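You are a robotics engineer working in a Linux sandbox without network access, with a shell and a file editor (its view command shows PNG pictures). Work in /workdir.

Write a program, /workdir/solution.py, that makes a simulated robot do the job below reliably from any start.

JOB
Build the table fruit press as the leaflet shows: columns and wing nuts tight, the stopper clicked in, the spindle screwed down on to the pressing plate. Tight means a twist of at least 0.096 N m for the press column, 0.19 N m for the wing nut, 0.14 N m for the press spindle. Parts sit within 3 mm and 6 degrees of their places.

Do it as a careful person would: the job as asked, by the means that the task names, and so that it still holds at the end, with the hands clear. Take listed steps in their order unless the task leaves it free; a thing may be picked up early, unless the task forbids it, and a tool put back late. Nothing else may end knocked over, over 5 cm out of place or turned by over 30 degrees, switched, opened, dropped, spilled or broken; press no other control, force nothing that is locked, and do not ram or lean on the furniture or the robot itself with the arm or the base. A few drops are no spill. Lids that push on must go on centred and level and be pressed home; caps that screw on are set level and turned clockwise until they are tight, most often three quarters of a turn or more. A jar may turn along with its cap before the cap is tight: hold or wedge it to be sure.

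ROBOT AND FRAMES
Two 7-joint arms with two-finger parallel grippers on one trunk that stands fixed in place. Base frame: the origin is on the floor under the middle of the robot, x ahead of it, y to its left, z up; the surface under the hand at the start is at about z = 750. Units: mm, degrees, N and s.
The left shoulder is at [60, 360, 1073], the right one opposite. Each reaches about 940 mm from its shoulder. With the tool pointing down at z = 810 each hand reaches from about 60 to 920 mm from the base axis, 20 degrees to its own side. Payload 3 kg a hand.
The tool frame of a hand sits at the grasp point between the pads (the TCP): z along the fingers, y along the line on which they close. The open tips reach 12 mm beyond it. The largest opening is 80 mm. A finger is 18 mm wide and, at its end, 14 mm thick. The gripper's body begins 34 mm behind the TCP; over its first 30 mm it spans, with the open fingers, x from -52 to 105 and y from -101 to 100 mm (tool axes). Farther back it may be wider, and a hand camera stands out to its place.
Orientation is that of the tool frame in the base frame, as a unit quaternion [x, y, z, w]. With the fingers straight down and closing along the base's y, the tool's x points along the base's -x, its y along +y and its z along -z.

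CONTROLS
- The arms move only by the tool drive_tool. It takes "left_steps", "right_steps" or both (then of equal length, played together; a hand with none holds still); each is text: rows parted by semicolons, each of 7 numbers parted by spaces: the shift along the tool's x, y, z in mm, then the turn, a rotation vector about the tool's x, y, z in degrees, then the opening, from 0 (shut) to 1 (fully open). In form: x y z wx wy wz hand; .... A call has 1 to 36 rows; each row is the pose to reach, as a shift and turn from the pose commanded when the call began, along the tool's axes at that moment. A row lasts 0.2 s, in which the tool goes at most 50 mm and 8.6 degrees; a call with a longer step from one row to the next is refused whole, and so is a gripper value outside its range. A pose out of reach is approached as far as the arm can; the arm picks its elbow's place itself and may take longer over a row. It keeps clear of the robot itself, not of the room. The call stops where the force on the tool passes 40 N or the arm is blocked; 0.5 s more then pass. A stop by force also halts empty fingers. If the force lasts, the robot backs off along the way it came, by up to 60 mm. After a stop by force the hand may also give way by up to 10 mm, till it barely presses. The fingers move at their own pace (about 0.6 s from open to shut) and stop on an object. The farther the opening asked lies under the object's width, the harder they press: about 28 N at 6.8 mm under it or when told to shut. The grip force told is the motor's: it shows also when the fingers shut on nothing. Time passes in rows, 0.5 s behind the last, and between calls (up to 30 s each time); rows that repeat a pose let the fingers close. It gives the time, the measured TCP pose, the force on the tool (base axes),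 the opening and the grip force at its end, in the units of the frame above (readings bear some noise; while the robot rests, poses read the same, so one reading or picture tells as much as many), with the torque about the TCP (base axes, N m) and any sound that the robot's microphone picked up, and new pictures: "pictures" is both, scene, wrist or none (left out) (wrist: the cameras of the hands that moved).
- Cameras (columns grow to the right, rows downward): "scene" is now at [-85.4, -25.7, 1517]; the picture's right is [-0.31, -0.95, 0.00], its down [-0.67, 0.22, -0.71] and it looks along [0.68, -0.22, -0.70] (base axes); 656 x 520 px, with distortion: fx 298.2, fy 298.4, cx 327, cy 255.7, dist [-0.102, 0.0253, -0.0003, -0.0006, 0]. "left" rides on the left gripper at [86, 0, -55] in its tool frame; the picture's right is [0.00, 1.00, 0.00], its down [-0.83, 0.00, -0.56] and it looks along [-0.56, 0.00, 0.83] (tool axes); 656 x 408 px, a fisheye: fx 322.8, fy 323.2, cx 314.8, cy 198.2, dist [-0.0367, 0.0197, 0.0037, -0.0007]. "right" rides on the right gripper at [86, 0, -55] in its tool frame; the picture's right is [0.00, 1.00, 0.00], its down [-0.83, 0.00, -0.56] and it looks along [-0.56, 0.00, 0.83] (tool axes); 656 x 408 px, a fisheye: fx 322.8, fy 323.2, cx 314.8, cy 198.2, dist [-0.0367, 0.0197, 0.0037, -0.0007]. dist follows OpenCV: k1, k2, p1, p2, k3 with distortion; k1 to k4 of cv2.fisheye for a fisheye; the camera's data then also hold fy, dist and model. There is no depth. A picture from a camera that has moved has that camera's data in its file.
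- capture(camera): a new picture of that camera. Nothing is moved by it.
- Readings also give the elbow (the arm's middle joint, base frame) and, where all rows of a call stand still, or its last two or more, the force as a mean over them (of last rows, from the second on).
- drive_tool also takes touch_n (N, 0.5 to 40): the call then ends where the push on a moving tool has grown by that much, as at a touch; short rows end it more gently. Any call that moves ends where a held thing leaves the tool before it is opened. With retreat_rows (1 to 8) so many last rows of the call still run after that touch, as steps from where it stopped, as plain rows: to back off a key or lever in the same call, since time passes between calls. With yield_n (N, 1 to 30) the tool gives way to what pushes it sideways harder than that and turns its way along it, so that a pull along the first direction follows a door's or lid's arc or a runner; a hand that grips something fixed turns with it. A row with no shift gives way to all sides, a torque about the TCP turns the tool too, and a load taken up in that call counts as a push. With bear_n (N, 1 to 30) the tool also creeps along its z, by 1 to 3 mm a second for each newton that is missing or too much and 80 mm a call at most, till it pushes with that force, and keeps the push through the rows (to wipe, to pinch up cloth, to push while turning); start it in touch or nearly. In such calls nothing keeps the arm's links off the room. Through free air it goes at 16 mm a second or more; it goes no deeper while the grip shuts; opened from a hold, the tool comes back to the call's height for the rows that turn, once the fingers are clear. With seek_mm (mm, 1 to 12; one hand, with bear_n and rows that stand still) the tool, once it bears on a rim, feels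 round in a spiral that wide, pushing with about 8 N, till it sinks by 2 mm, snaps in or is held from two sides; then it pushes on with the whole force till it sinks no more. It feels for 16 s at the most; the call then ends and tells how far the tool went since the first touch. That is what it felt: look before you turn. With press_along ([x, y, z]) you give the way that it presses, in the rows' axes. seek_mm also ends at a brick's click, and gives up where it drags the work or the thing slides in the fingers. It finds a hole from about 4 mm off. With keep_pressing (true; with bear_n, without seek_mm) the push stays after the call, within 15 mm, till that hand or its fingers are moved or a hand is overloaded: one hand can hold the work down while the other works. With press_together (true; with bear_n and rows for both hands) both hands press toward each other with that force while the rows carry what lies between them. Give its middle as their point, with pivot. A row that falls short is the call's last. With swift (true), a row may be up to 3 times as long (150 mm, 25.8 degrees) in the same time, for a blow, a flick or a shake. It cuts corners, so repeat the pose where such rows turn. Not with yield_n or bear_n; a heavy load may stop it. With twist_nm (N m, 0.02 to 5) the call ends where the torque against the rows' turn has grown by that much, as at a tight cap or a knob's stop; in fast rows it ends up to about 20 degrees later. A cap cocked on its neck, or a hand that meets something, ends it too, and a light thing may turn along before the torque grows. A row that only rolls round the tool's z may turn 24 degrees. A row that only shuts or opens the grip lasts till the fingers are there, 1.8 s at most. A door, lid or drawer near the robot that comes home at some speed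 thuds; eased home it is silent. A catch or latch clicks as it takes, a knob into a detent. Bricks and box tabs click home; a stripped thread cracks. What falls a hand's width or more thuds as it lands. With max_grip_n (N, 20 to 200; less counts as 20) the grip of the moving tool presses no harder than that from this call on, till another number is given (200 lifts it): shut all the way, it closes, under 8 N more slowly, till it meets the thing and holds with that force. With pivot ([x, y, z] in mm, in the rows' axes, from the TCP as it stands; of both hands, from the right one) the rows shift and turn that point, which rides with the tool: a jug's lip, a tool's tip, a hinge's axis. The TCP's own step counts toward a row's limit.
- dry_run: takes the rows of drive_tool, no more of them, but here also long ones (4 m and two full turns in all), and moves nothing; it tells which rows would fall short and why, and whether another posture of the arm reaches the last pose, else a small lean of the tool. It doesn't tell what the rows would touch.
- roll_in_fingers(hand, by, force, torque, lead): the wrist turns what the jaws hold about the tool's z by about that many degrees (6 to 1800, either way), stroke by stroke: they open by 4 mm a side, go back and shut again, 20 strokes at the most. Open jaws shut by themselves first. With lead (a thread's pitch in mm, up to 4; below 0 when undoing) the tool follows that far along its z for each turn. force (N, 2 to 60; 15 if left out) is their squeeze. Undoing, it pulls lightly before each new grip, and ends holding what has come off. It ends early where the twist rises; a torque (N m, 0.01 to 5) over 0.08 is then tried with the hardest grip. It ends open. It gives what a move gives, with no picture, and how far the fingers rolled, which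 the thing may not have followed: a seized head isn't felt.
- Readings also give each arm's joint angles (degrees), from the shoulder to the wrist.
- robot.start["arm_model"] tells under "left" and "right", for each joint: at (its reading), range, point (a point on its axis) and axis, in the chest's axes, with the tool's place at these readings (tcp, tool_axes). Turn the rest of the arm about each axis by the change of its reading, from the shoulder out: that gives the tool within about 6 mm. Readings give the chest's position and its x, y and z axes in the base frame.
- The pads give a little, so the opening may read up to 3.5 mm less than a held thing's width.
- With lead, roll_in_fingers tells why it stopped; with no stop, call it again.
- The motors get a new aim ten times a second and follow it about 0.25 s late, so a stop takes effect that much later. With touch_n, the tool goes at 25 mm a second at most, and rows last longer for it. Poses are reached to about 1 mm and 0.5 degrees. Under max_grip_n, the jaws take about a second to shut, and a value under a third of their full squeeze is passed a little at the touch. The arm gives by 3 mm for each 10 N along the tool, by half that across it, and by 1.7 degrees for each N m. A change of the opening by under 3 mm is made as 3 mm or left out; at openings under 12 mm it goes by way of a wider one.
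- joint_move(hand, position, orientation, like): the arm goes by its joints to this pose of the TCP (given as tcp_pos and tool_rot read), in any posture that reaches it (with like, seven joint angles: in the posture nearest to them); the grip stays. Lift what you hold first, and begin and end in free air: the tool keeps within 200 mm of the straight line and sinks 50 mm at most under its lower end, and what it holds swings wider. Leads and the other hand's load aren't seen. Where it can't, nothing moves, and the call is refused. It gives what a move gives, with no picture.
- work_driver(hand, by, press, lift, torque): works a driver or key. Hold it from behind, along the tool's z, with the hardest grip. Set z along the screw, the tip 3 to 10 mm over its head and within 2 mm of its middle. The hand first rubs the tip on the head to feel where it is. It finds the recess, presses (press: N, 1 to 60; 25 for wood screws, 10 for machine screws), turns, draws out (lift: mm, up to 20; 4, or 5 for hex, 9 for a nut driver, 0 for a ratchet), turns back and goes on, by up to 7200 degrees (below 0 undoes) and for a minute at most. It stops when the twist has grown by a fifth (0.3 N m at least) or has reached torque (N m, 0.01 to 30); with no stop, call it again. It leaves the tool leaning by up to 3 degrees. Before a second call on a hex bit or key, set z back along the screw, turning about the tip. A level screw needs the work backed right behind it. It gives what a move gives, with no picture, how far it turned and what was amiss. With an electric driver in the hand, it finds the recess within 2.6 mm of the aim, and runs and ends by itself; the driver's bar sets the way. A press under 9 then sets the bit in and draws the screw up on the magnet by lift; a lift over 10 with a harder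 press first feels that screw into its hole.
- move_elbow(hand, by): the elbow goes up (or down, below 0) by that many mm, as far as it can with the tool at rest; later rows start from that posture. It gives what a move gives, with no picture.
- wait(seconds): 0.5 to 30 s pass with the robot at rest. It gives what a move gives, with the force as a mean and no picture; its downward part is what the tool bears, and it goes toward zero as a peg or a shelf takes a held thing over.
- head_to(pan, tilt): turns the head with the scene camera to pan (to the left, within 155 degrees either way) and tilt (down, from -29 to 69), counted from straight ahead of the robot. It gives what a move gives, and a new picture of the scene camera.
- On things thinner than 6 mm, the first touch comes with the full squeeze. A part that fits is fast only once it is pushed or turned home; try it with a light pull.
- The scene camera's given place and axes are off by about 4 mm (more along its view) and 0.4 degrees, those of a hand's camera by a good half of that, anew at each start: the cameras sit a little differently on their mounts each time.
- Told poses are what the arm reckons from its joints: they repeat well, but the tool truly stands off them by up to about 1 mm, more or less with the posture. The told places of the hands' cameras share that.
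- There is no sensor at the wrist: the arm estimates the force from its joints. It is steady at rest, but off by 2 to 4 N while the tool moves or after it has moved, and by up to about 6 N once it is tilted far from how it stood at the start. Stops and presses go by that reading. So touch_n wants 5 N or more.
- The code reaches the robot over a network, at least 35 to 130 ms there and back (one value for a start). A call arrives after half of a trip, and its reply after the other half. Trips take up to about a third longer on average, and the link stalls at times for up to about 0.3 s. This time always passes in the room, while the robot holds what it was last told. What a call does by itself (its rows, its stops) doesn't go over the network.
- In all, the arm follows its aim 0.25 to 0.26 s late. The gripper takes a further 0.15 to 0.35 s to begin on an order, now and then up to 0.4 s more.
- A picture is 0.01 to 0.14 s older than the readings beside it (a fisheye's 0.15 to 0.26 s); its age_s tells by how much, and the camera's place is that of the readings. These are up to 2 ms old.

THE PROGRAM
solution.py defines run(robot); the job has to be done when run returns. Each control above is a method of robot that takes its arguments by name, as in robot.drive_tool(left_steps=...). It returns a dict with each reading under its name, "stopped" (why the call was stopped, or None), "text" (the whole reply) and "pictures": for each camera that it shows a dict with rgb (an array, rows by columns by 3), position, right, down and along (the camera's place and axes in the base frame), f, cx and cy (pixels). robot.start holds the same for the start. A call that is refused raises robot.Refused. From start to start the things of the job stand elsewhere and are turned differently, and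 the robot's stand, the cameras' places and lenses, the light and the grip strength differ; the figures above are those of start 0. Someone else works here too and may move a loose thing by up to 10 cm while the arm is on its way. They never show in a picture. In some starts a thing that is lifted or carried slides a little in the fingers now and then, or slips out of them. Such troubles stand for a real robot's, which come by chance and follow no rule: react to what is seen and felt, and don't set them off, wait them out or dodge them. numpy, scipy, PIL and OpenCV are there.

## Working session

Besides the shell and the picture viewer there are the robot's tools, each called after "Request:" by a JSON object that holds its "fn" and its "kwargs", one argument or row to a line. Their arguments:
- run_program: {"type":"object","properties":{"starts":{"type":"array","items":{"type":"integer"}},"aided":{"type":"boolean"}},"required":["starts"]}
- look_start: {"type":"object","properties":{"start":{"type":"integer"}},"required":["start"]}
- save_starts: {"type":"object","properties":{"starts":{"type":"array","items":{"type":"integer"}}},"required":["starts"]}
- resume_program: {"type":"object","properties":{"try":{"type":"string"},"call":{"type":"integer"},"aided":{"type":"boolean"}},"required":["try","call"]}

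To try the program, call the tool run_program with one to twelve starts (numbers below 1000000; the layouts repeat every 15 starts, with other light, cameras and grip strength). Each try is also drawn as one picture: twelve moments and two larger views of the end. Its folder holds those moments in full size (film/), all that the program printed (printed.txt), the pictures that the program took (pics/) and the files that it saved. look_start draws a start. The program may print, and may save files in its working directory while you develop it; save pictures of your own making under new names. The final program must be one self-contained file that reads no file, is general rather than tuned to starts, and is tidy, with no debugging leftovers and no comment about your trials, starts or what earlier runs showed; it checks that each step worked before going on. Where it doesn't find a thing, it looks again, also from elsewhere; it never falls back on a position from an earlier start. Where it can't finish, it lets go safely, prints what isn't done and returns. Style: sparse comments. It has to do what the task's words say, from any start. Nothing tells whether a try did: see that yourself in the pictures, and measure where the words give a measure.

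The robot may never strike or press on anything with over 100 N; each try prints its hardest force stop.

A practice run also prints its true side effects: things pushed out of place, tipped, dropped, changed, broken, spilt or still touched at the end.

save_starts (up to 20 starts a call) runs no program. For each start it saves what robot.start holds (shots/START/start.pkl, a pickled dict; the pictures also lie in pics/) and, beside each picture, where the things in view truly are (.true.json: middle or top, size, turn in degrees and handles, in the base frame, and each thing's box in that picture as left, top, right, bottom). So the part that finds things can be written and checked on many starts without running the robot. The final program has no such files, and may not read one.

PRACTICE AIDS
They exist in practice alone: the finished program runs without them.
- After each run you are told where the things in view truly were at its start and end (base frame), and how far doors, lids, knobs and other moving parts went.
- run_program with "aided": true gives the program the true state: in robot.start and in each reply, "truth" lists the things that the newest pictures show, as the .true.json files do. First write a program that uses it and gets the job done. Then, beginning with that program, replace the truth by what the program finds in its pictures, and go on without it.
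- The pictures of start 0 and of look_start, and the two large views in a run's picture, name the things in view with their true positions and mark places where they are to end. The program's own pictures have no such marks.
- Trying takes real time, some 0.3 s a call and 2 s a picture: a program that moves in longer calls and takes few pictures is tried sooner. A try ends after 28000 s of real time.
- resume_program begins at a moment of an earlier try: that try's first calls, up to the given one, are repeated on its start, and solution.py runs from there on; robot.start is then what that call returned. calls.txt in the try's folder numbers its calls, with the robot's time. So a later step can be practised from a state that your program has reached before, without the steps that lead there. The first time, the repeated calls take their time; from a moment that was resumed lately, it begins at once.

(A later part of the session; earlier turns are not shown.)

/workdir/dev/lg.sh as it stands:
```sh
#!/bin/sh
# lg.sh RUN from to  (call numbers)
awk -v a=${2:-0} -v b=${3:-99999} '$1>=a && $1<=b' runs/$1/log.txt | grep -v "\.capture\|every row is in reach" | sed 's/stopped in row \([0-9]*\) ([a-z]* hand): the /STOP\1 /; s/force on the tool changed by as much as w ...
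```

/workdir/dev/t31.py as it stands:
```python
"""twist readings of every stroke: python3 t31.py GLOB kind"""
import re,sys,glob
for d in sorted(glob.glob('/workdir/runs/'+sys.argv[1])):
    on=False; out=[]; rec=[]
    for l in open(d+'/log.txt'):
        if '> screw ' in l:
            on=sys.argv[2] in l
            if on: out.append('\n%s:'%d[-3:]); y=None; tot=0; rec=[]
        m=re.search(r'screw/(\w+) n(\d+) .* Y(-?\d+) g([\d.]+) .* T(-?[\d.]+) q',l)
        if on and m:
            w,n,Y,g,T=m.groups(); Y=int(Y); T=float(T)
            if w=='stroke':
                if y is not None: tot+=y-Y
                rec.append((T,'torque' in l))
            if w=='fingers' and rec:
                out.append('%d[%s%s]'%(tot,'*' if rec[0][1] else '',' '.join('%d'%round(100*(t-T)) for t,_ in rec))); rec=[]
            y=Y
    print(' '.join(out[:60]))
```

```bash
cd /workdir; W=210 sh dev/lg.sh 016_start44 150 345 | cut -c1-210 | head -170
```

```text
 150 234.7 .r travel/go n16 [679.8 -54.5 918.5] L0 Y75 g15.2 F [-1 1 -2] T0.02 q [7, -4, -45] 
 151 234.7 EV29 see_load COLUMN 0.09 [680.1 -54.7 821.3] t0.3 y75 d[0 0 0] r[0 0 0] | est-true [0.8 0.2 -0.3] tilt 0
 151 234.7 EV30 fit:see_load BASE 0.00 [680.2 -159.5 761.8] t0.0 y0 d[0.5 0.2 0 ] r[0 0 -0.1] 
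 151 234.7 > enter
 152 235.8 .r enter/align n1 [681.1 -53.7 912 ] L0 Y75 g15.2 F [0 0 -2] T0.15 q [7, -4, -46] 
 153 237.4 .r enter/feel n5 [680.6 -53.7 898.8] L0 Y75 g15.2 F [0 0 -3] T0.14 q [7, -5, -46] STOP5 touch
 153 237.4 < enter True left -0.2
 153 237.4 > screw column
 154 239.6 .r screw/stroke n7 [680.8 -56 898.5] L0 Y-69 g15.2 F [-4 -5 1] T0.09 q [-17, 13, 87] 
 155 241.4 .r screw/fingers n2 [680.8 -56.2 898.6] L0 Y-69 g25.3 F [-1 -1 1] T0.05 q [-17, 13, 87] 
 156 244.7 .r screw/wind_back n12 [680.5 -53.8 898.9] L0 Y211 g25.3 F [0 0 0] T0.06 q [32, -25, -170] 
 157 248.6 .r screw/stroke n15 [680.3 -54.5 897.4] L0 Y-69 g15.4 F [-1 -1 1] T0.02 q [-16, 13, 87] 
 158 250.0 .r screw/fingers n2 [680.3 -54.5 897.4] L0 Y-69 g25.3 F [0 0 1] T0.04 q [-16, 13, 87] 
 159 253.0 .r screw/wind_back n12 [680.4 -54.6 897.5] L0 Y212 g25.3 F [-1 0 1] T-0.08 q [32, -25, -170] 
 160 258.6 .r screw/stroke n15 [680.5 -54.5 896.7] L0 Y-69 g15.4 F [-1 0 1] T0.20 q [-17, 13, 87] 
 161 260.0 .r screw/fingers n2 [680.7 -54 896.9] L0 Y-69 g25.3 F [0 0 0] T0.14 q [-17, 13, 87] 
 162 263.1 .r screw/wind_back n12 [680.4 -54 896.6] L0 Y212 g25.3 F [0 0 1] T0.12 q [32, -25, -171] 
 163 268.6 .r screw/stroke n22 [680.2 -54.2 895.3] L0 Y-62 g15.2 F [0 1 -0] T0.11 q [-16, 12, 80] 
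 164 269.8 .r screw/stroke n3 [680.2 -54.2 895.3] L0 Y-69 g15.2 F [-1 0 1] T0.14 q [-17, 13, 87] 
 165 270.9 .r screw/fingers n2 [680.2 -54.2 895.3] L0 Y-69 g25.3 F [-1 -1 1] T0.16 q [-17, 13, 87] 
 166 274.0 .r screw/wind_back n12 [680.3 -54 895.2] L0 Y212 g25.3 F [-2 0 1] T0.18 q [32, -25, -171] 
 167 281.6 .r screw/stroke n22 [680.2 -54.1 895.1] L0 Y-62 g15.4 F [-1 0 -0] T0.09 q [-15, 12, 80] 
 168 282.8 .r screw/stroke n3 [680.3 -54.2 895.1] L0 Y-68 g15.2 F [-1 0 1] T0.13 q [-17, 13, 87] 
 169 284.2 .r screw/fingers n2 [680.3 -54.2 895 ] L0 Y-68 g25.3 F [-1 0 1] T0.09 q [-17, 13, 87] 
 170 287.2 .r screw/wind_back n12 [680.2 -53.8 895.2] L0 Y212 g25.3 F [0 1 -0] T0.08 q [32, -25, -171] 
 171 294.6 .r screw/stroke n22 [680.4 -54.5 894.9] L0 Y-62 g15.4 F [0 -1 2] T0.10 q [-15, 12, 81] 
 172 295.8 .r screw/stroke n3 [680.3 -54.3 894.9] L0 Y-69 g15.2 F [0 1 -0] T0.05 q [-17, 13, 87] 
 173 297.2 .r screw/fingers n2 [680.3 -54.3 894.9] L0 Y-69 g25.3 F [0 1 -0] T0.03 q [-17, 13, 87] 
 174 300.2 .r screw/wind_back n12 [680.5 -54.5 894.6] L0 Y212 g25.3 F [0 1 0] T0.05 q [32, -25, -170] 
 175 304.0 .r screw/stroke n22 [680.1 -54.4 894.6] L0 Y132 g15.2 F [-1 0 1] T0.08 q [19, -14, -97] STOP10 twist
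 176 305.6 .r screw/stroke n3 [680 -54.2 894.6] L0 Y125 g15.4 F [0 0 1] T0.34 q [18, -13, -91] 
 177 306.8 .r screw/fingers n2 [679.9 -54.2 894.6] L0 Y125 g25.3 F [0 0 1] T0.17 q [18, -13, -90] 
 178 311.6 .r screw/stroke n16 [680.3 -54.7 894.6] L0 Y-62 g15.4 F [0 1 0] T0.15 q [-14, 10, 81] 
 179 312.8 .r screw/stroke n3 [680.4 -54.7 894.6] L0 Y-69 g15.2 F [0 1 0] T0.10 q [-15, 11, 88] 
 180 314.0 .r screw/fingers n2 [680.3 -54.7 894.6] L0 Y-69 g25.3 F [0 1 0] T0.05 q [-15, 11, 88] 
 181 317.1 .r screw/wind_back n12 [679.9 -54.4 894.8] L0 Y212 g25.3 F [-1 1 1] T0.05 q [34, -27, -170] 
 182 325.4 .r screw/stroke n22 [680.3 -54.7 895.2] L0 Y-62 g15.4 F [0 0 0] T0.15 q [-14, 11, 81] 
 183 326.5 .r screw/stroke n3 [680.4 -55 895.2] L0 Y-69 g15.2 F [-1 1 0] T0.14 q [-15, 12, 87] 
 184 327.9 .r screw/fingers n2 [680.6 -54.2 894.9] L0 Y-69 g25.3 F [0 1 1] T0.07 q [-15, 12, 87] 
 185 330.9 .r screw/wind_back n12 [680.1 -53.9 895.2] L0 Y212 g25.3 F [0 0 -0] T0.14 q [33, -26, -170] 
 186 337.5 .r screw/stroke n22 [680.3 -54.4 894.9] L0 Y-62 g15.4 F [0 0 -0] T0.18 q [-14, 11, 81] 
 187 338.7 .r screw/stroke n3 [680.1 -54.2 894.9] L0 Y-68 g15.2 F [-2 0 0] T0.20 q [-16, 12, 87] 
 188 339.9 .r screw/fingers n2 [680.1 -54.2 894.9] L0 Y-69 g25.3 F [-2 0 0] T0.10 q [-16, 12, 87] 
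 189 341.3 .r screw/back_off n4 [680 -54.4 929.5] L0 Y-69 g25.3 F [0 1 0] T0.02 q [-16, 11, 88] 
 189 341.3 PRINT column: it does not get tight
 190 342.3 .r free_hand/fingers n2 [680.1 -54.4 929.4] L0 Y-69 g25.3 F [0 0 0] T0.02 q [-16, 11, 88] 
 191 343.7 .r free_hand/back_off n4 [680.2 -54.9 965.1] L0 Y-69 g25.3 F [-1 -1 1] T0.08 q [-17, 10, 89] 
 191 343.7 > confirm column
 192 343.7 EV31 inspect COLUMN 0.32 [680 -54.5 798.1] t0.3 y-69 d[-0.2 0 0.8] r[0.1 -0.3 -0.2] | est-true [-0.3 -0.6 -0.4] tilt 0
 192 343.7 < confirm True 
 192 343.7 > screw_on column
 194 345.6 .r travel/go n5 [680.9 -54.7 917.6] L0 Y-54 g25.3 F [1 0 0] T0.12 q [-13, 9, 74] 
 195 347.2 .r screw_on/feel n5 [679.4 -55 895.5] L0 Y-54 g25.3 F [-1 0 2] T0.09 q [-13, 10, 74] 
 195 347.2 > screw column
 196 350.2 .r screw/wind_back n12 [679.6 -54.9 895.4] L0 Y212 g25.3 F [0 0 -0] T0.09 q [33, -26, -170] 
 197 357.6 .r screw/stroke n22 [680.3 -54.9 895.2] L0 Y-62 g15.4 F [0 -1 -0] T0.03 q [-15, 11, 81] 
 198 358.8 .r screw/stroke n3 [680.1 -54.5 895.2] L0 Y-68 g15.2 F [0 0 1] T0.10 q [-16, 12, 87] 
 199 360.0 .r screw/fingers n2 [680.1 -54.5 895.2] L0 Y-68 g25.3 F [0 0 1] T0.06 q [-16, 12, 87] 
 200 363.0 .r screw/wind_back n12 [680.1 -54.4 894.9] L0 Y212 g25.3 F [0 0 1] T0.05 q [33, -26, -170] 
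 201 372.1 .r screw/stroke n22 [680.5 -54.9 894.5] L0 Y-50 g15.4 F [0 -1 1] T0.21 q [-13, 10, 70] STOP22 twist
 202 373.3 .r screw/stroke n3 [680.1 -54.4 894.4] L0 Y-57 g15.4 F [0 1 -0] T0.14 q [-14, 11, 76] 
 203 374.7 .r screw/fingers n2 [680.1 -54.4 894.4] L0 Y-57 g25.3 F [0 1 -0] T-0.03 q [-14, 11, 76] 
 204 376.1 .r screw/back_off n4 [679.9 -54.7 929 ] L0 Y-57 g25.3 F [-1 0 -1] T0.18 q [-15, 10, 77] 
 204 376.1 > confirm column
 205 376.1 EV32 inspect COLUMN 0.38 [679.9 -54.5 797.5] t0.8 y-72 d[-0.3 0 0.2] r[0.7 0.3 0.6] | est-true [0.3 -1.3 -1 ] tilt 0
 205 376.1 < confirm True 
 205 376.1 real 1856 cpu 113 MB 203
 205 376.1 > mount column
 205 376.1 > plan column
 206 376.1 LEG right c0.4 [589.6 -499.8 858.7] L0 Y30 -> seat[680.2 -264.5 898.8] L0 Y60 grip[0 0 97] w15.7 short0
 206 376.1 > pick column
 208 379.8 .r travel/go n13 [587.3 -499.6 893.3] L0 Y30 g28.3 F [0 0 -0] T0.17 q [-17, 8, -50] 
 209 379.8 EV33 fit:pick COLUMN 0.00 [589.6 -499.5 761.7] t0.5 y-150 d[0 0.3 0 ] r[-0.3 0.4 0.1] | est-true [0 0.9 0.2] tilt 0
 209 379.8 still True
 210 380.8 .r pick/lower_round n1 [590 -498.4 882.4] L0 Y30 g28.3 F [-2 1 1] T0.11 q [-17, 8, -50] 
 211 382.6 .r lower_round/feel n6 [589.8 -498.9 858.4] L0 Y30 g28.3 F [1 1 1] T-0.01 q [-16, 9, -51] 
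 212 384.0 .r pick/fingers n2 [589.9 -498.9 858.5] L0 Y30 g15.2 F [1 1 1] T0.00 q [-16, 9, -51] 
 213 385.0 .r transfer/pick n2 [589.3 -499.4 882.4] L0 Y30 g15.2 F [0 0 -1] T0.06 q [-17, 8, -50] 
 213 385.0 > put
 215 388.7 .r travel/go n15 [680 -264.3 917.4] L0 Y60 g15.2 F [0 1 -2] T0.19 q [-7, 4, -53] 
 216 388.7 EV34 see_load COLUMN 0.09 [680.4 -264.4 820.6] t0.3 y60 d[0 0 0] r[0 0 0] | est-true [0.2 -0.1 -0.9] tilt 1
 216 388.7 EV35 fit:see_load BASE 0.00 [679.7 -159 761.8] t0.0 y0 d[0 0.7 0 ] r[0 0 0.2] 
 216 388.7 > enter
 217 389.8 .r enter/align n1 [680.1 -264.4 910.7] L0 Y60 g15.2 F [-1 0 -1] T0.17 q [-7, 4, -54] 
 218 391.5 .r enter/feel n5 [679.6 -264.4 898.5] L0 Y60 g15.2 F [0 0 1] T0.11 q [-7, 4, -54] STOP5 touch
 218 391.5 < enter True left -0.1
 218 391.5 > screw column
 219 393.4 .r screw/stroke n7 [679.7 -265.2 897.9] L0 Y-87 g15.2 F [-2 -2 1] T0.06 q [-31, 21, 81] 
 220 394.8 .r screw/fingers n2 [679.5 -264.1 897.7] L0 Y-86 g25.3 F [1 0 1] T0.14 q [-31, 21, 81] 
 221 397.9 .r screw/wind_back n12 [679.9 -263.5 898.7] L0 Y194 g25.3 F [0 0 1] T0.12 q [15, -9, -178] 
 222 401.9 .r screw/stroke n15 [679.4 -264.1 897.6] L0 Y-86 g15.4 F [0 -2 1] T0.08 q [-32, 21, 81] 
 223 403.3 .r screw/fingers n2 [679.4 -263 897.6] L0 Y-86 g25.3 F [0 1 -0] T0.05 q [-31, 21, 81] 
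 224 406.3 .r screw/wind_back n12 [679.9 -263 897.5] L0 Y194 g25.3 F [-1 1 -0] T0.05 q [15, -9, -178] 
 225 410.3 .r screw/stroke n15 [679.5 -263.9 896.5] L0 Y-86 g15.4 F [1 -1 0] T0.10 q [-31, 21, 81] 
 226 411.7 .r screw/fingers n2 [679.5 -263.9 896.5] L0 Y-86 g25.3 F [1 -1 0] T0.12 q [-31, 21, 81] 
 227 414.7 .r screw/wind_back n12 [680 -263.7 895.6] L0 Y194 g25.3 F [-1 0 1] T0.11 q [15, -9, -178] 
 228 420.1 .r screw/stroke n22 [679.5 -264.1 894.7] L0 Y-79 g15.2 F [0 -1 0] T0.17 q [-30, 20, 74] 
 229 421.3 .r screw/stroke n3 [679.5 -264.1 894.7] L0 Y-86 g15.2 F [0 1 0] T0.18 q [-31, 21, 81] 
 230 422.6 .r screw/fingers n2 [679.5 -264.1 894.7] L0 Y-86 g25.3 F [0 0 -0] T0.20 q [-31, 21, 81] 
 231 425.5 .r screw/wind_back n12 [679.6 -263.3 894.9] L0 Y194 g25.3 F [0 0 -0] T0.13 q [16, -9, -178] 
 232 432.6 .r screw/stroke n22 [679.5 -264.5 894.8] L0 Y-79 g15.4 F [-4 -2 1] T0.18 q [-30, 20, 74] 
 233 433.8 .r screw/stroke n3 [679.2 -263.6 894.8] L0 Y-86 g15.2 F [-1 0 1] T0.05 q [-31, 21, 81] 
 234 435.0 .r screw/fingers n2 [679.2 -263.6 894.8] L0 Y-86 g25.3 F [-1 0 1] T0.10 q [-31, 21, 81] 
 235 437.9 .r screw/wind_back n12 [679.7 -262.9 894.3] L0 Y194 g25.3 F [-1 2 0] T0.11 q [15, -10, -178] 
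 236 445.7 .r screw/stroke n22 [679.4 -263.9 894.7] L0 Y-79 g15.4 F [-1 1 -0] T0.24 q [-30, 20, 74] 
 237 446.9 .r screw/stroke n3 [679.4 -263.6 894.7] L0 Y-86 g15.2 F [0 0 0] T0.20 q [-31, 21, 81] 
 238 448.3 .r screw/fingers n2 [679.4 -263.6 894.7] L0 Y-86 g25.1 F [0 0 0] T0.23 q [-31, 21, 81] 
 239 451.3 .r screw/wind_back n12 [679.9 -263.8 894.4] L0 Y194 g25.1 F [0 0 -1] T0.05 q [16, -10, -178] 
 240 457.0 .r screw/stroke n22 [680 -264.4 894.5] L0 Y26 g15.2 F [2 0 0] T0.20 q [-11, 7, -22] STOP16 twist
 241 458.2 .r screw/stroke n3 [680 -264.5 894.5] L0 Y20 g15.4 F [0 1 0] T0.29 q [-12, 8, -16] 
 242 459.4 .r screw/fingers n2 [680 -264.5 894.5] L0 Y20 g25.3 F [0 1 0] T0.10 q [-12, 8, -16] 
 243 463.2 .r screw/stroke n10 [679.5 -264.6 894.6] L0 Y-79 g15.4 F [-2 -1 0] T0.13 q [-28, 18, 75] 
 244 464.4 .r screw/stroke n3 [679.6 -264.4 894.7] L0 Y-86 g15.2 F [0 0 0] T0.12 q [-31, 21, 81] 
 245 465.6 .r screw/fingers n2 [679.6 -264.5 894.7] L0 Y-86 g25.1 F [0 0 0] T0.16 q [-31, 21, 81] 
 246 468.8 .r screw/wind_back n12 [680.2 -264.3 894.4] L0 Y194 g25.1 F [1 0 1] T0.18 q [16, -10, -178] 
 247 477.0 .r screw/stroke n22 [679.8 -264.8 894.4] L0 Y-79 g15.4 F [-1 -1 -0] T0.07 q [-28, 19, 75] 
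 248 478.2 .r screw/stroke n3 [679.9 -264.5 894.4] L0 Y-86 g15.2 F [-4 -1 1] T0.13 q [-31, 21, 81] 
 249 480.0 .r screw/fingers n2 [679.8 -264.5 894.4] L0 Y-86 g25.1 F [0 0 -0] T0.16 q [-31, 21, 81] 
 250 483.1 .r screw/wind_back n12 [680.2 -264 894.5] L0 Y194 g25.1 F [0 0 0] T0.10 q [18, -11, -177] 
 251 491.5 .r screw/stroke n22 [679.7 -264.7 894.7] L0 Y-79 g15.4 F [-1 -2 -0] T0.18 q [-29, 20, 75] 
 252 492.7 .r screw/stroke n3 [679.8 -264.6 894.7] L0 Y-86 g15.2 F [-5 -2 1] T0.09 q [-30, 20, 81] 
 253 494.3 .r screw/fingers n2 [679.7 -264.6 894.7] L0 Y-87 g25.1 F [0 0 0] T0.17 q [-30, 21, 82] 
 254 495.7 .r screw/back_off n4 [680.4 -263.9 929.5] L0 Y-86 g25.1 F [-1 -1 2] T-0.02 q [-32, 18, 83] 
 254 495.7 PRINT column: it does not get tight
 255 496.7 .r free_hand/fingers n2 [680.4 -264 929.5] L0 Y-86 g25.1 F [-1 -1 2] T-0.01 q [-32, 18, 83] 
 256 498.1 .r free_hand/back_off n4 [680 -264.2 964.4] L0 Y-86 g25.1 F [-1 0 -0] T0.05 q [-33, 16, 84] 
 256 498.1 > confirm column
 257 498.1 EV36 inspect COLUMN 0.32 [679.8 -264 796.8] t0.9 y-87 d[-0.4 0 -0.5] r[0.8 -0.6 -0.3] | est-true [0.2 -0.8 -1.7] tilt 0
 257 498.1 < confirm True 
 257 498.1 > screw_on column
 259 500.1 .r travel/go n5 [679.6 -264.3 916.2] L0 Y-72 g25.1 F [0 0 0] T0.07 q [-29, 17, 69] 
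 260 501.6 .r screw_on/feel n5 [680.7 -264.1 894.1] L0 Y-72 g25.1 F [-1 -1 1] T0.13 q [-27, 18, 68] 
 260 501.6 > screw column
 261 504.6 .r screw/wind_back n12 [680.5 -264.1 895.1] L0 Y194 g25.1 F [-1 1 1] T0.16 q [17, -11, -178] 
 262 512.8 .r screw/stroke n22 [679.5 -264.3 894.8] L0 Y-79 g15.4 F [-3 0 1] T0.20 q [-29, 19, 75] 
 263 514.1 .r screw/stroke n3 [679.6 -264.5 894.8] L0 Y-86 g15.2 F [-5 -3 1] T0.09 q [-30, 20, 82] 
 264 515.7 .r screw/fingers n2 [679.5 -264.6 894.8] L0 Y-87 g25.1 F [0 0 -0] T0.16 q [-30, 20, 82] 
 265 518.7 .r screw/wind_back n12 [679.9 -264.3 894.1] L0 Y194 g25.1 F [-2 0 1] T0.08 q [18, -12, -177] 
 266 527.5 .r screw/stroke n22 [679.6 -264.8 894.1] L0 Y-79 g15.4 F [-4 -2 1] T0.13 q [-28, 18, 76] 
 267 528.6 .r screw/stroke n3 [679.5 -264.2 894.1] L0 Y-87 g15.2 F [-2 -2 1] T0.04 q [-29, 19, 82] 
 268 529.8 .r screw/fingers n2 [680.5 -264.2 894.2] L0 Y-86 g25.1 F [0 0 1] T0.13 q [-29, 19, 82] 
 269 532.8 .r screw/wind_back n12 [680.6 -264.3 894.9] L0 Y194 g25.1 F [0 1 0] T0.02 q [18, -12, -177] 
 270 540.1 .r screw/stroke n22 [680.1 -264.6 894.8] L0 Y-33 g15.2 F [-2 0 0] T0.18 q [-20, 13, 32] STOP20 twist
 271 541.4 .r screw/stroke n3 [680.1 -264.8 894.8] L0 Y-39 g15.4 F [-1 0 0] T0.29 q [-22, 14, 38] 
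 272 542.8 .r screw/fingers n2 [680.1 -264.7 894.8] L0 Y-39 g25.3 F [-1 1 -0] T0.11 q [-22, 14, 39] 
 273 544.9 .r screw/stroke n6 [679.8 -265.2 894.8] L0 Y-79 g15.4 F [-3 -1 2] T0.23 q [-28, 18, 75] 
 274 546.2 .r screw/stroke n3 [679.7 -265 894.8] L0 Y-86 g15.2 F [-4 -1 1] T0.03 q [-29, 19, 82] 
 275 547.8 .r screw/fingers n2 [680.7 -264.7 894.2] L0 Y-86 g25.3 F [0 -1 -1] T0.11 q [-29, 19, 82] 
 276 550.8 .r screw/wind_back n12 [680.6 -264.8 894.7] L0 Y195 g25.3 F [1 0 -0] T0.06 q [18, -11, -178] 
 277 558.2 .r screw/stroke n22 [679.5 -264.1 894.5] L0 Y-79 g15.4 F [-2 -1 0] T0.07 q [-28, 19, 75] 
 278 559.4 .r screw/stroke n3 [680 -264.7 894.5] L0 Y-86 g15.2 F [-5 -1 1] T0.05 q [-29, 19, 82] 
 279 561.1 .r screw/fingers n2 [679.9 -264.8 894.6] L0 Y-86 g25.3 F [0 1 1] T0.07 q [-29, 19, 82] 
 280 562.5 .r screw/back_off n4 [680.2 -264.4 929.7] L0 Y-86 g25.3 F [-1 0 1] T0.01 q [-31, 17, 83] 
 280 562.5 PRINT column: it does not get tight
 281 563.5 .r free_hand/fingers n2 [680.2 -264.5 929.6] L0 Y-86 g25.3 F [-1 0 1] T0.01 q [-31, 17, 83] 
 282 564.9 .r free_hand/back_off n4 [679.8 -264.4 964.2] L0 Y-86 g25.3 F [0 0 1] T0.06 q [-32, 15, 85] 
 282 564.9 > confirm column
 283 564.9 EV37 inspect COLUMN 0.39 [680.2 -264 797.3] t0.0 y-101 d[0 0 0] r[0 0 0] | est-true [1.2 0 -1.2] tilt 0
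 285 568.4 .r travel/go n12 [675.5 -272.2 946.1] L0 Y60 g79.8 F [-1 0 1] T0.14 q [-11, 5, -55] 
 288 571.0 .r travel/go n8 [689.9 -266.2 946.7] L0 Y165 g79.8 F [0 -1 1] T0.00 q [5, -2, -154] 
 289 571.0 EV38 inspect COLUMN 0.36 [679.4 -264 798.4] t0.3 y-101 d[-0.8 0 1.1] r[0.1 -0.3 0.6] | est-true [0.1 -0.2 -0.1] tilt 0
 289 571.0 < confirm True 
 289 571.0 > screw_on column
 291 573.2 .r travel/go n5 [680.1 -263.7 917.4] L0 Y170 g25.1 F [0 0 -0] T0.06 q [3, -2, -159] 
 292 574.8 .r screw_on/feel n5 [680.1 -264.8 896.2] L0 Y170 g25.1 F [1 0 1] T0.18 q [3, -2, -159] 
 292 574.8 > screw column
 293 580.1 .r screw/stroke n20 [679.7 -264.7 896.4] L0 Y-80 g15.4 F [0 1 3] T0.13 q [-37, 25, 71] 
 294 581.3 .r screw/stroke n3 [679.7 -265 896.4] L0 Y-87 g15.2 F [-1 -3 4] T0.07 q [-39, 27, 77] 
 295 583.1 .r screw/fingers n2 [679.7 -265 896.4] L0 Y-87 g25.1 F [0 0 0] T0.04 q [-39, 27, 77] 
 296 586.1 .r screw/wind_back n12 [680.2 -263.5 894.2] L0 Y194 g25.1 F [-1 0 -0] T0.12 q [9, -6, -181] 
```

```bash
cd /workdir; head -30 runs/016_start44/calls.txt | cut -c1-200; grep -n "gripper_force\|grip force" -r runs/016_start44/*.txt | head -5
```

```text
1 0.5 s dry_run
2 3.1 s drive_tool
3 3.2 s dry_run
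4 5.4 s drive_tool
5 5.5 s capture
6 5.6 s dry_run
7 7.8 s drive_tool
8 7.9 s capture
9 8.1 s dry_run
10 9.9 s drive_tool
11 10.0 s capture
12 10.1 s dry_run
13 14.1 s drive_tool
14 14.2 s capture
15 15.2 s dry_run
16 17.2 s drive_tool
17 17.3 s capture
18 17.4 s dry_run
19 19.1 s drive_tool
20 19.2 s capture
21 19.3 s dry_run
22 20.9 s drive_tool
23 21.0 s capture
24 21.2 s dry_run
25 22.8 s drive_tool
26 22.8 s capture
27 23.0 s dry_run
28 24.6 s drive_tool
29 24.7 s capture
30 25.0 s dry_run
```

```bash
cd /workdir; python3 dev/t31.py "016*" nut | cut -c1-330; python3 dev/t31.py "016*" spindle | cut -c1-330
```

```text
t32: 0[-5] 180[-11] 360[-4] 541[6] 722[-6] 902[-8] 1083[5] 1264[-8] 1444[18] 1624[-10] 1804[-16 0] 1984[4 -4] 2128[*-15 52] 
t32: 0[3] 181[3] 362[8] 543[-3] 724[-1] 905[-12] 1086[-6] 1267[7] 1448[-6] 1629[0] 1810[4 9] 1991[-15 -8] 2144[*21 52]

t38: 0[-1] 181[-1] 362[1] 543[-8] 724[-9] 905[15] 1086[-8] 1267[-14] 1448[-10] 1629[2] 1810[8 0] 1991[4 4] 2133[*19 17] 2142[*18 38] 2145[*19 33] 
t38: 0[3] 181[-14] 361[-3] 541[0] 721[-7] 902[9] 1082[-28] 1262[3] 1442[-6] 1622[5] 1802[15 7] 1982[21 27] 1999[5 -3] 2050[*31 27] 2056[*0 25] 2057[*31 40]

t39: 0[2] 181[-1] 361[7] 541[-5] 721[-16] 902[2] 1083[-12] 1263[2] 1444[19] 1625[-7] 1806[11 0] 1987[9 12] 2100[*-18 42] 
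t39: 0[17] 180[0] 361[0] 541[1] 722[2] 903[1] 1084[-2] 1265[1] 1446[9] 1627[2] 1808[-5 2] 1988[2 15] 2046[*12 56]


t46: 0[-12] 180[-1] 360[-3] 540[2] 720[-1] 900[-2] 1080[-2] 1260[-14] 1440[5] 1620[-10] 1800[-2 20] 1981[-18 2] 2085[*10 38] 2095[*6 38] 
t46: 0[-2] 181[5] 362[-6] 542[3] 723[-7] 904[6] 1085[-10] 1266[8] 1447[-4] 1628[1] 1808[20 -12] 1989[-8 2] 2043[*11 26] 2051[*5 64]

t49: 0[-5] 181[-4] 362[-2] 543[-2] 724[2] 905[-4] 1086[0] 1267[-2] 1448[-4] 1628[-4] 1809[3 -3] 1990[8 3] 2123[*3 45] 
t49: 186[6] 367[9] 548[2] 729[2] 910[-3] 1091[-5] 1272[8] 1453[3] 1633[7] 1814[-12] 1995[5 -1] 2176[5 6] 2219[*16 24] 2227[*48 61]


t52: 0[1] 180[1] 361[5] 542[-1] 722[1] 903[0] 1083[-2] 1263[0] 1444[-12] 1625[6] 1806[-3 -1] 1988[4 0] 2099[*-5 55] 
t52: 175[-8] 356[-2] 537[0] 718[-6] 899[-2] 1080[9] 1260[4] 1441[4] 1622[0] 1803[19] 1984[8 6] 2164[23 15] 2225[*7 51]

t55: 0[-1] 180[-1] 360[0] 540[3] 720[-4] 900[-2] 1080[0] 1260[-3] 1441[-1] 1621[-7] 1802[2 -2] 1983[-1 2] 2123[*5 35] 2131[*7 57] 
t55: 0[-8] 180[-4] 360[-1] 541[-1] 722[-1] 903[-2] 1084[6] 1265[0] 1446[-2] 1627[4] 1808[-14 1] 1988[-13 27] 2004[*-1 34] 2016[*13 60]

t56: 196[0] 377[-2] 558[-3] 739[-2] 920[2] 1101[1] 1282[-4] 1463[-2] 1644[4] 1825[-1] 2006[5 -2] 2187[-4 -8] 2210[*15 30] 2223[*25 56] 
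t56: 0[3] 180[-1] 360[12] 540[-4] 720[-7] 900[1] 1080[-7] 1261[2] 1441[0] 1621[-4] 1801[-6 -8] 1981[0 26] 2003[*13 29] 2013[*11 73]

t57: 0[-4] 180[2] 360[1] 540[-2] 720[0] 900[4] 1080[1] 1260[7] 1441[4] 1621[3] 1802[-17 6] 1982[-4 3] 2113[*-7 40] 2119[*15 65] 
t57: 0[-7] 181[-7] 362[1] 543[7] 724[1] 905[1] 1086[5] 1267[6] 1448[-10] 1629[-1] 1810[-3 -2] 1991[11 9] 2126[*-19 32] 2136[*27 56]

t58: 114[1] 295[-3] 476[-2] 657[-4] 838[1] 1019[2] 1200[-2] 1381[-4] 1562[1] 1743[-1] 1924[13 1] 2105[-7 1] 2223[*11 67] 
t58: 0[2] 181[-1] 362[-6] 543[2] 724[3] 905[2] 1086[1] 1267[-2] 1448[5] 1629[2] 1810[20 2] 1991[-1 3] 2100[*-7 50]

t32: 0[-4] 180[-9] 360[0] 540[0] 720[-14] 901[5] 1082[-15 2] 1262[19 1] 1375[*13 42]

t38: 96[-4] 277[-8] 458[-3] 639[1] 820[8] 1000[-3] 1180[4 9] 1361[-14 -4] 1474[*19 36] 1476[*56 73]

t39: 0[-11] 181[-3] 361[-2] 541[11] 721[-3] 901[-3] 1082[5 11] 1262[0 -3] 1379[*12 31] 1383[*20 27]


t46: 0[-3] 180[-4] 360[0] 540[-2] 720[-10] 900[-6] 1080[-1 -3] 1260[1 -6] 1373[*2 41]

t49: 90[-2] 270[5] 450[-7] 630[-6] 810[1] 990[3] 1170[-11 -6] 1350[1 2] 1473[*69 101]


t52: 0[0] 181[-5] 361[0] 541[1] 722[1] 903[2] 1084[8 7] 1264[-8 16] 1381[*29 53]

t55: 0[-6] 180[-2] 360[10] 540[-6] 720[-6] 900[-2] 1080[-6 -9] 1260[8 -2] 1377[*67 66]

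t56: 0[4] 180[9] 361[-4] 542[-7] 723[-12] 904[1] 1085[3 8] 1266[-14 7] 1378[*41 43]

t57: 92[5] 272[8] 452[6] 633[-1] 813[4] 993[-2] 1173[-5 0] 1353[10 4] 1463[*-2 37]

t58: 0[-9] 181[-1] 362[-5] 543[4] 723[-2] 904[-2] 1085[7 1] 1266[-7 12] 1391[*91 161]
```

```bash
cd /workdir; grep -n "PRINT" runs/016_start50/log.txt; grep -n "LEG\|> mount" runs/016_start50/log.txt | cut -c1-200
```

```text
212: 147  219.9 PRINT column: the hand was stopped while it went back
251: 180  308.4 PRINT column: it does not get tight
814: 506  716.0 PRINT bar: it does not sit right
951: 633  964.8 PRINT bar: it is not to be found
1071: 743 1157.1 PRINT bar: it is not to be found
1187: 849 1364.8 PRINT bar: it is not to be found
1257: 912 1501.5 PRINT time cap
70:  52   44.7 > mount stopper
83:  61   83.8 LEG right c6.0  [ 735.7 -517.2  777.8] L26 Y-37 -> seat[ 654.1 -154.2  817.8] L60 Y135 grip[ 0.   6.6 37.8] w17.5 short4
127:  90  116.5 > mount column
130:  91  116.5 LEG right c0.2  [ 714.3 -348.1  858.5] L0 Y45 -> seat[730.1 -54.3 898.5] L0 Y75 grip[ 0.  0. 97.] w15.7 short0
181: 128  191.0 > mount column
184: 129  191.0 LEG right c0.3  [ 779.3 -348.1  858.5] L0 Y45 -> seat[ 730.4 -263.8  898.5] L0 Y60 grip[ 0.  0. 97.] w15.7 short0
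288: 206  359.0 > mount slat
293: 209  363.2 LEG left c0.9  [706.7 214.6 846.5] L15 Y-90 -> seat[ 679.  -158.1  866.4] L15 Y-90 grip[ 0.   0.8 80.9] w8.4 short0
321: 224  381.7 > mount slat
324: 225  381.7 LEG left c1.3  [650.7 215.  846.3] L22 Y-90 -> seat[ 688.1 -188.1  866.3] L22 Y-54 grip[ 0.   1.1 80.8] w8.4 short0
359: 245  404.6 > mount slat
362: 246  404.6 LEG left c1.3  [706.8 169.  846.3] L22 Y-90 -> seat[ 712.8 -112.   866.3] L23 Y18 grip[ 0.   1.1 80.8] w8.4 short0
390: 261  423.3 > mount slat
395: 264  427.9 LEG right c1.2  [650.8 167.4 846.5] L8 Y90 -> seat[ 779.7 -159.8  866.5] L8 Y90 grip[ 0.  -0.4 81. ] w8.4 short0
423: 279  447.7 > mount slat
426: 280  447.7 LEG right c1.1  [706.8 121.1 846.5] L15 Y90 -> seat[ 688.2 -128.7  866.4] L15 Y54 grip[ 0.  -0.8 80.9] w8.4 short0
459: 298  467.9 > mount slat
462: 299  467.9 LEG right c0.7  [650.8 121.8 846.6] L0 Y90 -> seat[ 769.8 -128.3  866.5] L0 Y126 grip[ 0.  0. 81.] w8.4 short0
495: 317  488.4 > mount slat
498: 318  488.4 LEG right c1.6  [706.9  74.7 846.3] L23 Y-90 -> seat[ 712.4 -205.4  866.3] L22 Y162 grip[ 0.  -1.1 80.8] w8.4 short0
534: 339  515.6 > mount slat
537: 340  515.6 LEG right c1.0  [650.9  76.2 846.5] L7 Y90 -> seat[ 745.1 -205.3  866.5] L7 Y18 grip[ 0.   0.4 81. ] w8.4 short0
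572: 360  538.5 > mount slat
577: 363  543.0 LEG left c4.6  [706.9  29.9 846.5] L0 Y-90 -> stand[650.9  75.8 846.6] L0 Y-90 grip[ 0.  0. 81.] w8.4 short0
606: 382  566.3 LEG right c1.4  [651.6  74.4 849.4] L15 Y90 -> seat[ 770.3 -186.4  869.4] L15 Y54 grip[ 0.   0.8 83.9] w8.4 short3
639: 400  588.3 > mount slat
642: 401  588.3 LEG right c1.1  [650.9  29.4 846.5] L8 Y90 -> seat[ 744.2 -110.3  866.5] L8 Y163 grip[ 0.  -0.4 81. ] w8.4 short0
679: 423  612.2 > mount hoop
692: 432  622.5 LEG left c0.4  [783.1 178.1 777.8] L8 Y-128 -> seat[ 658.6 -158.   870.5] L7 Y-180 grip[-70.4   0.   16. ] w13.6 short0
730: 456  653.7 > mount plate
741: 463  660.8 LEG right c1.7  [ 910.2 -510.8  848.3] L23 Y159 -> seat[ 729.4 -157.9  872.3] L22 Y60 grip[ 1.1  0.  86.8] w27.8 short0
774: 481  681.5 > mount bar
777: 482  681.5 LEG right c7.2  [ 878.2 -230.3  791.4] L11 Y91 -> seat[ 728.9 -230.3  914.5] L8 Y90 grip[  0.  -72.4  20. ] w30.0 short4
```

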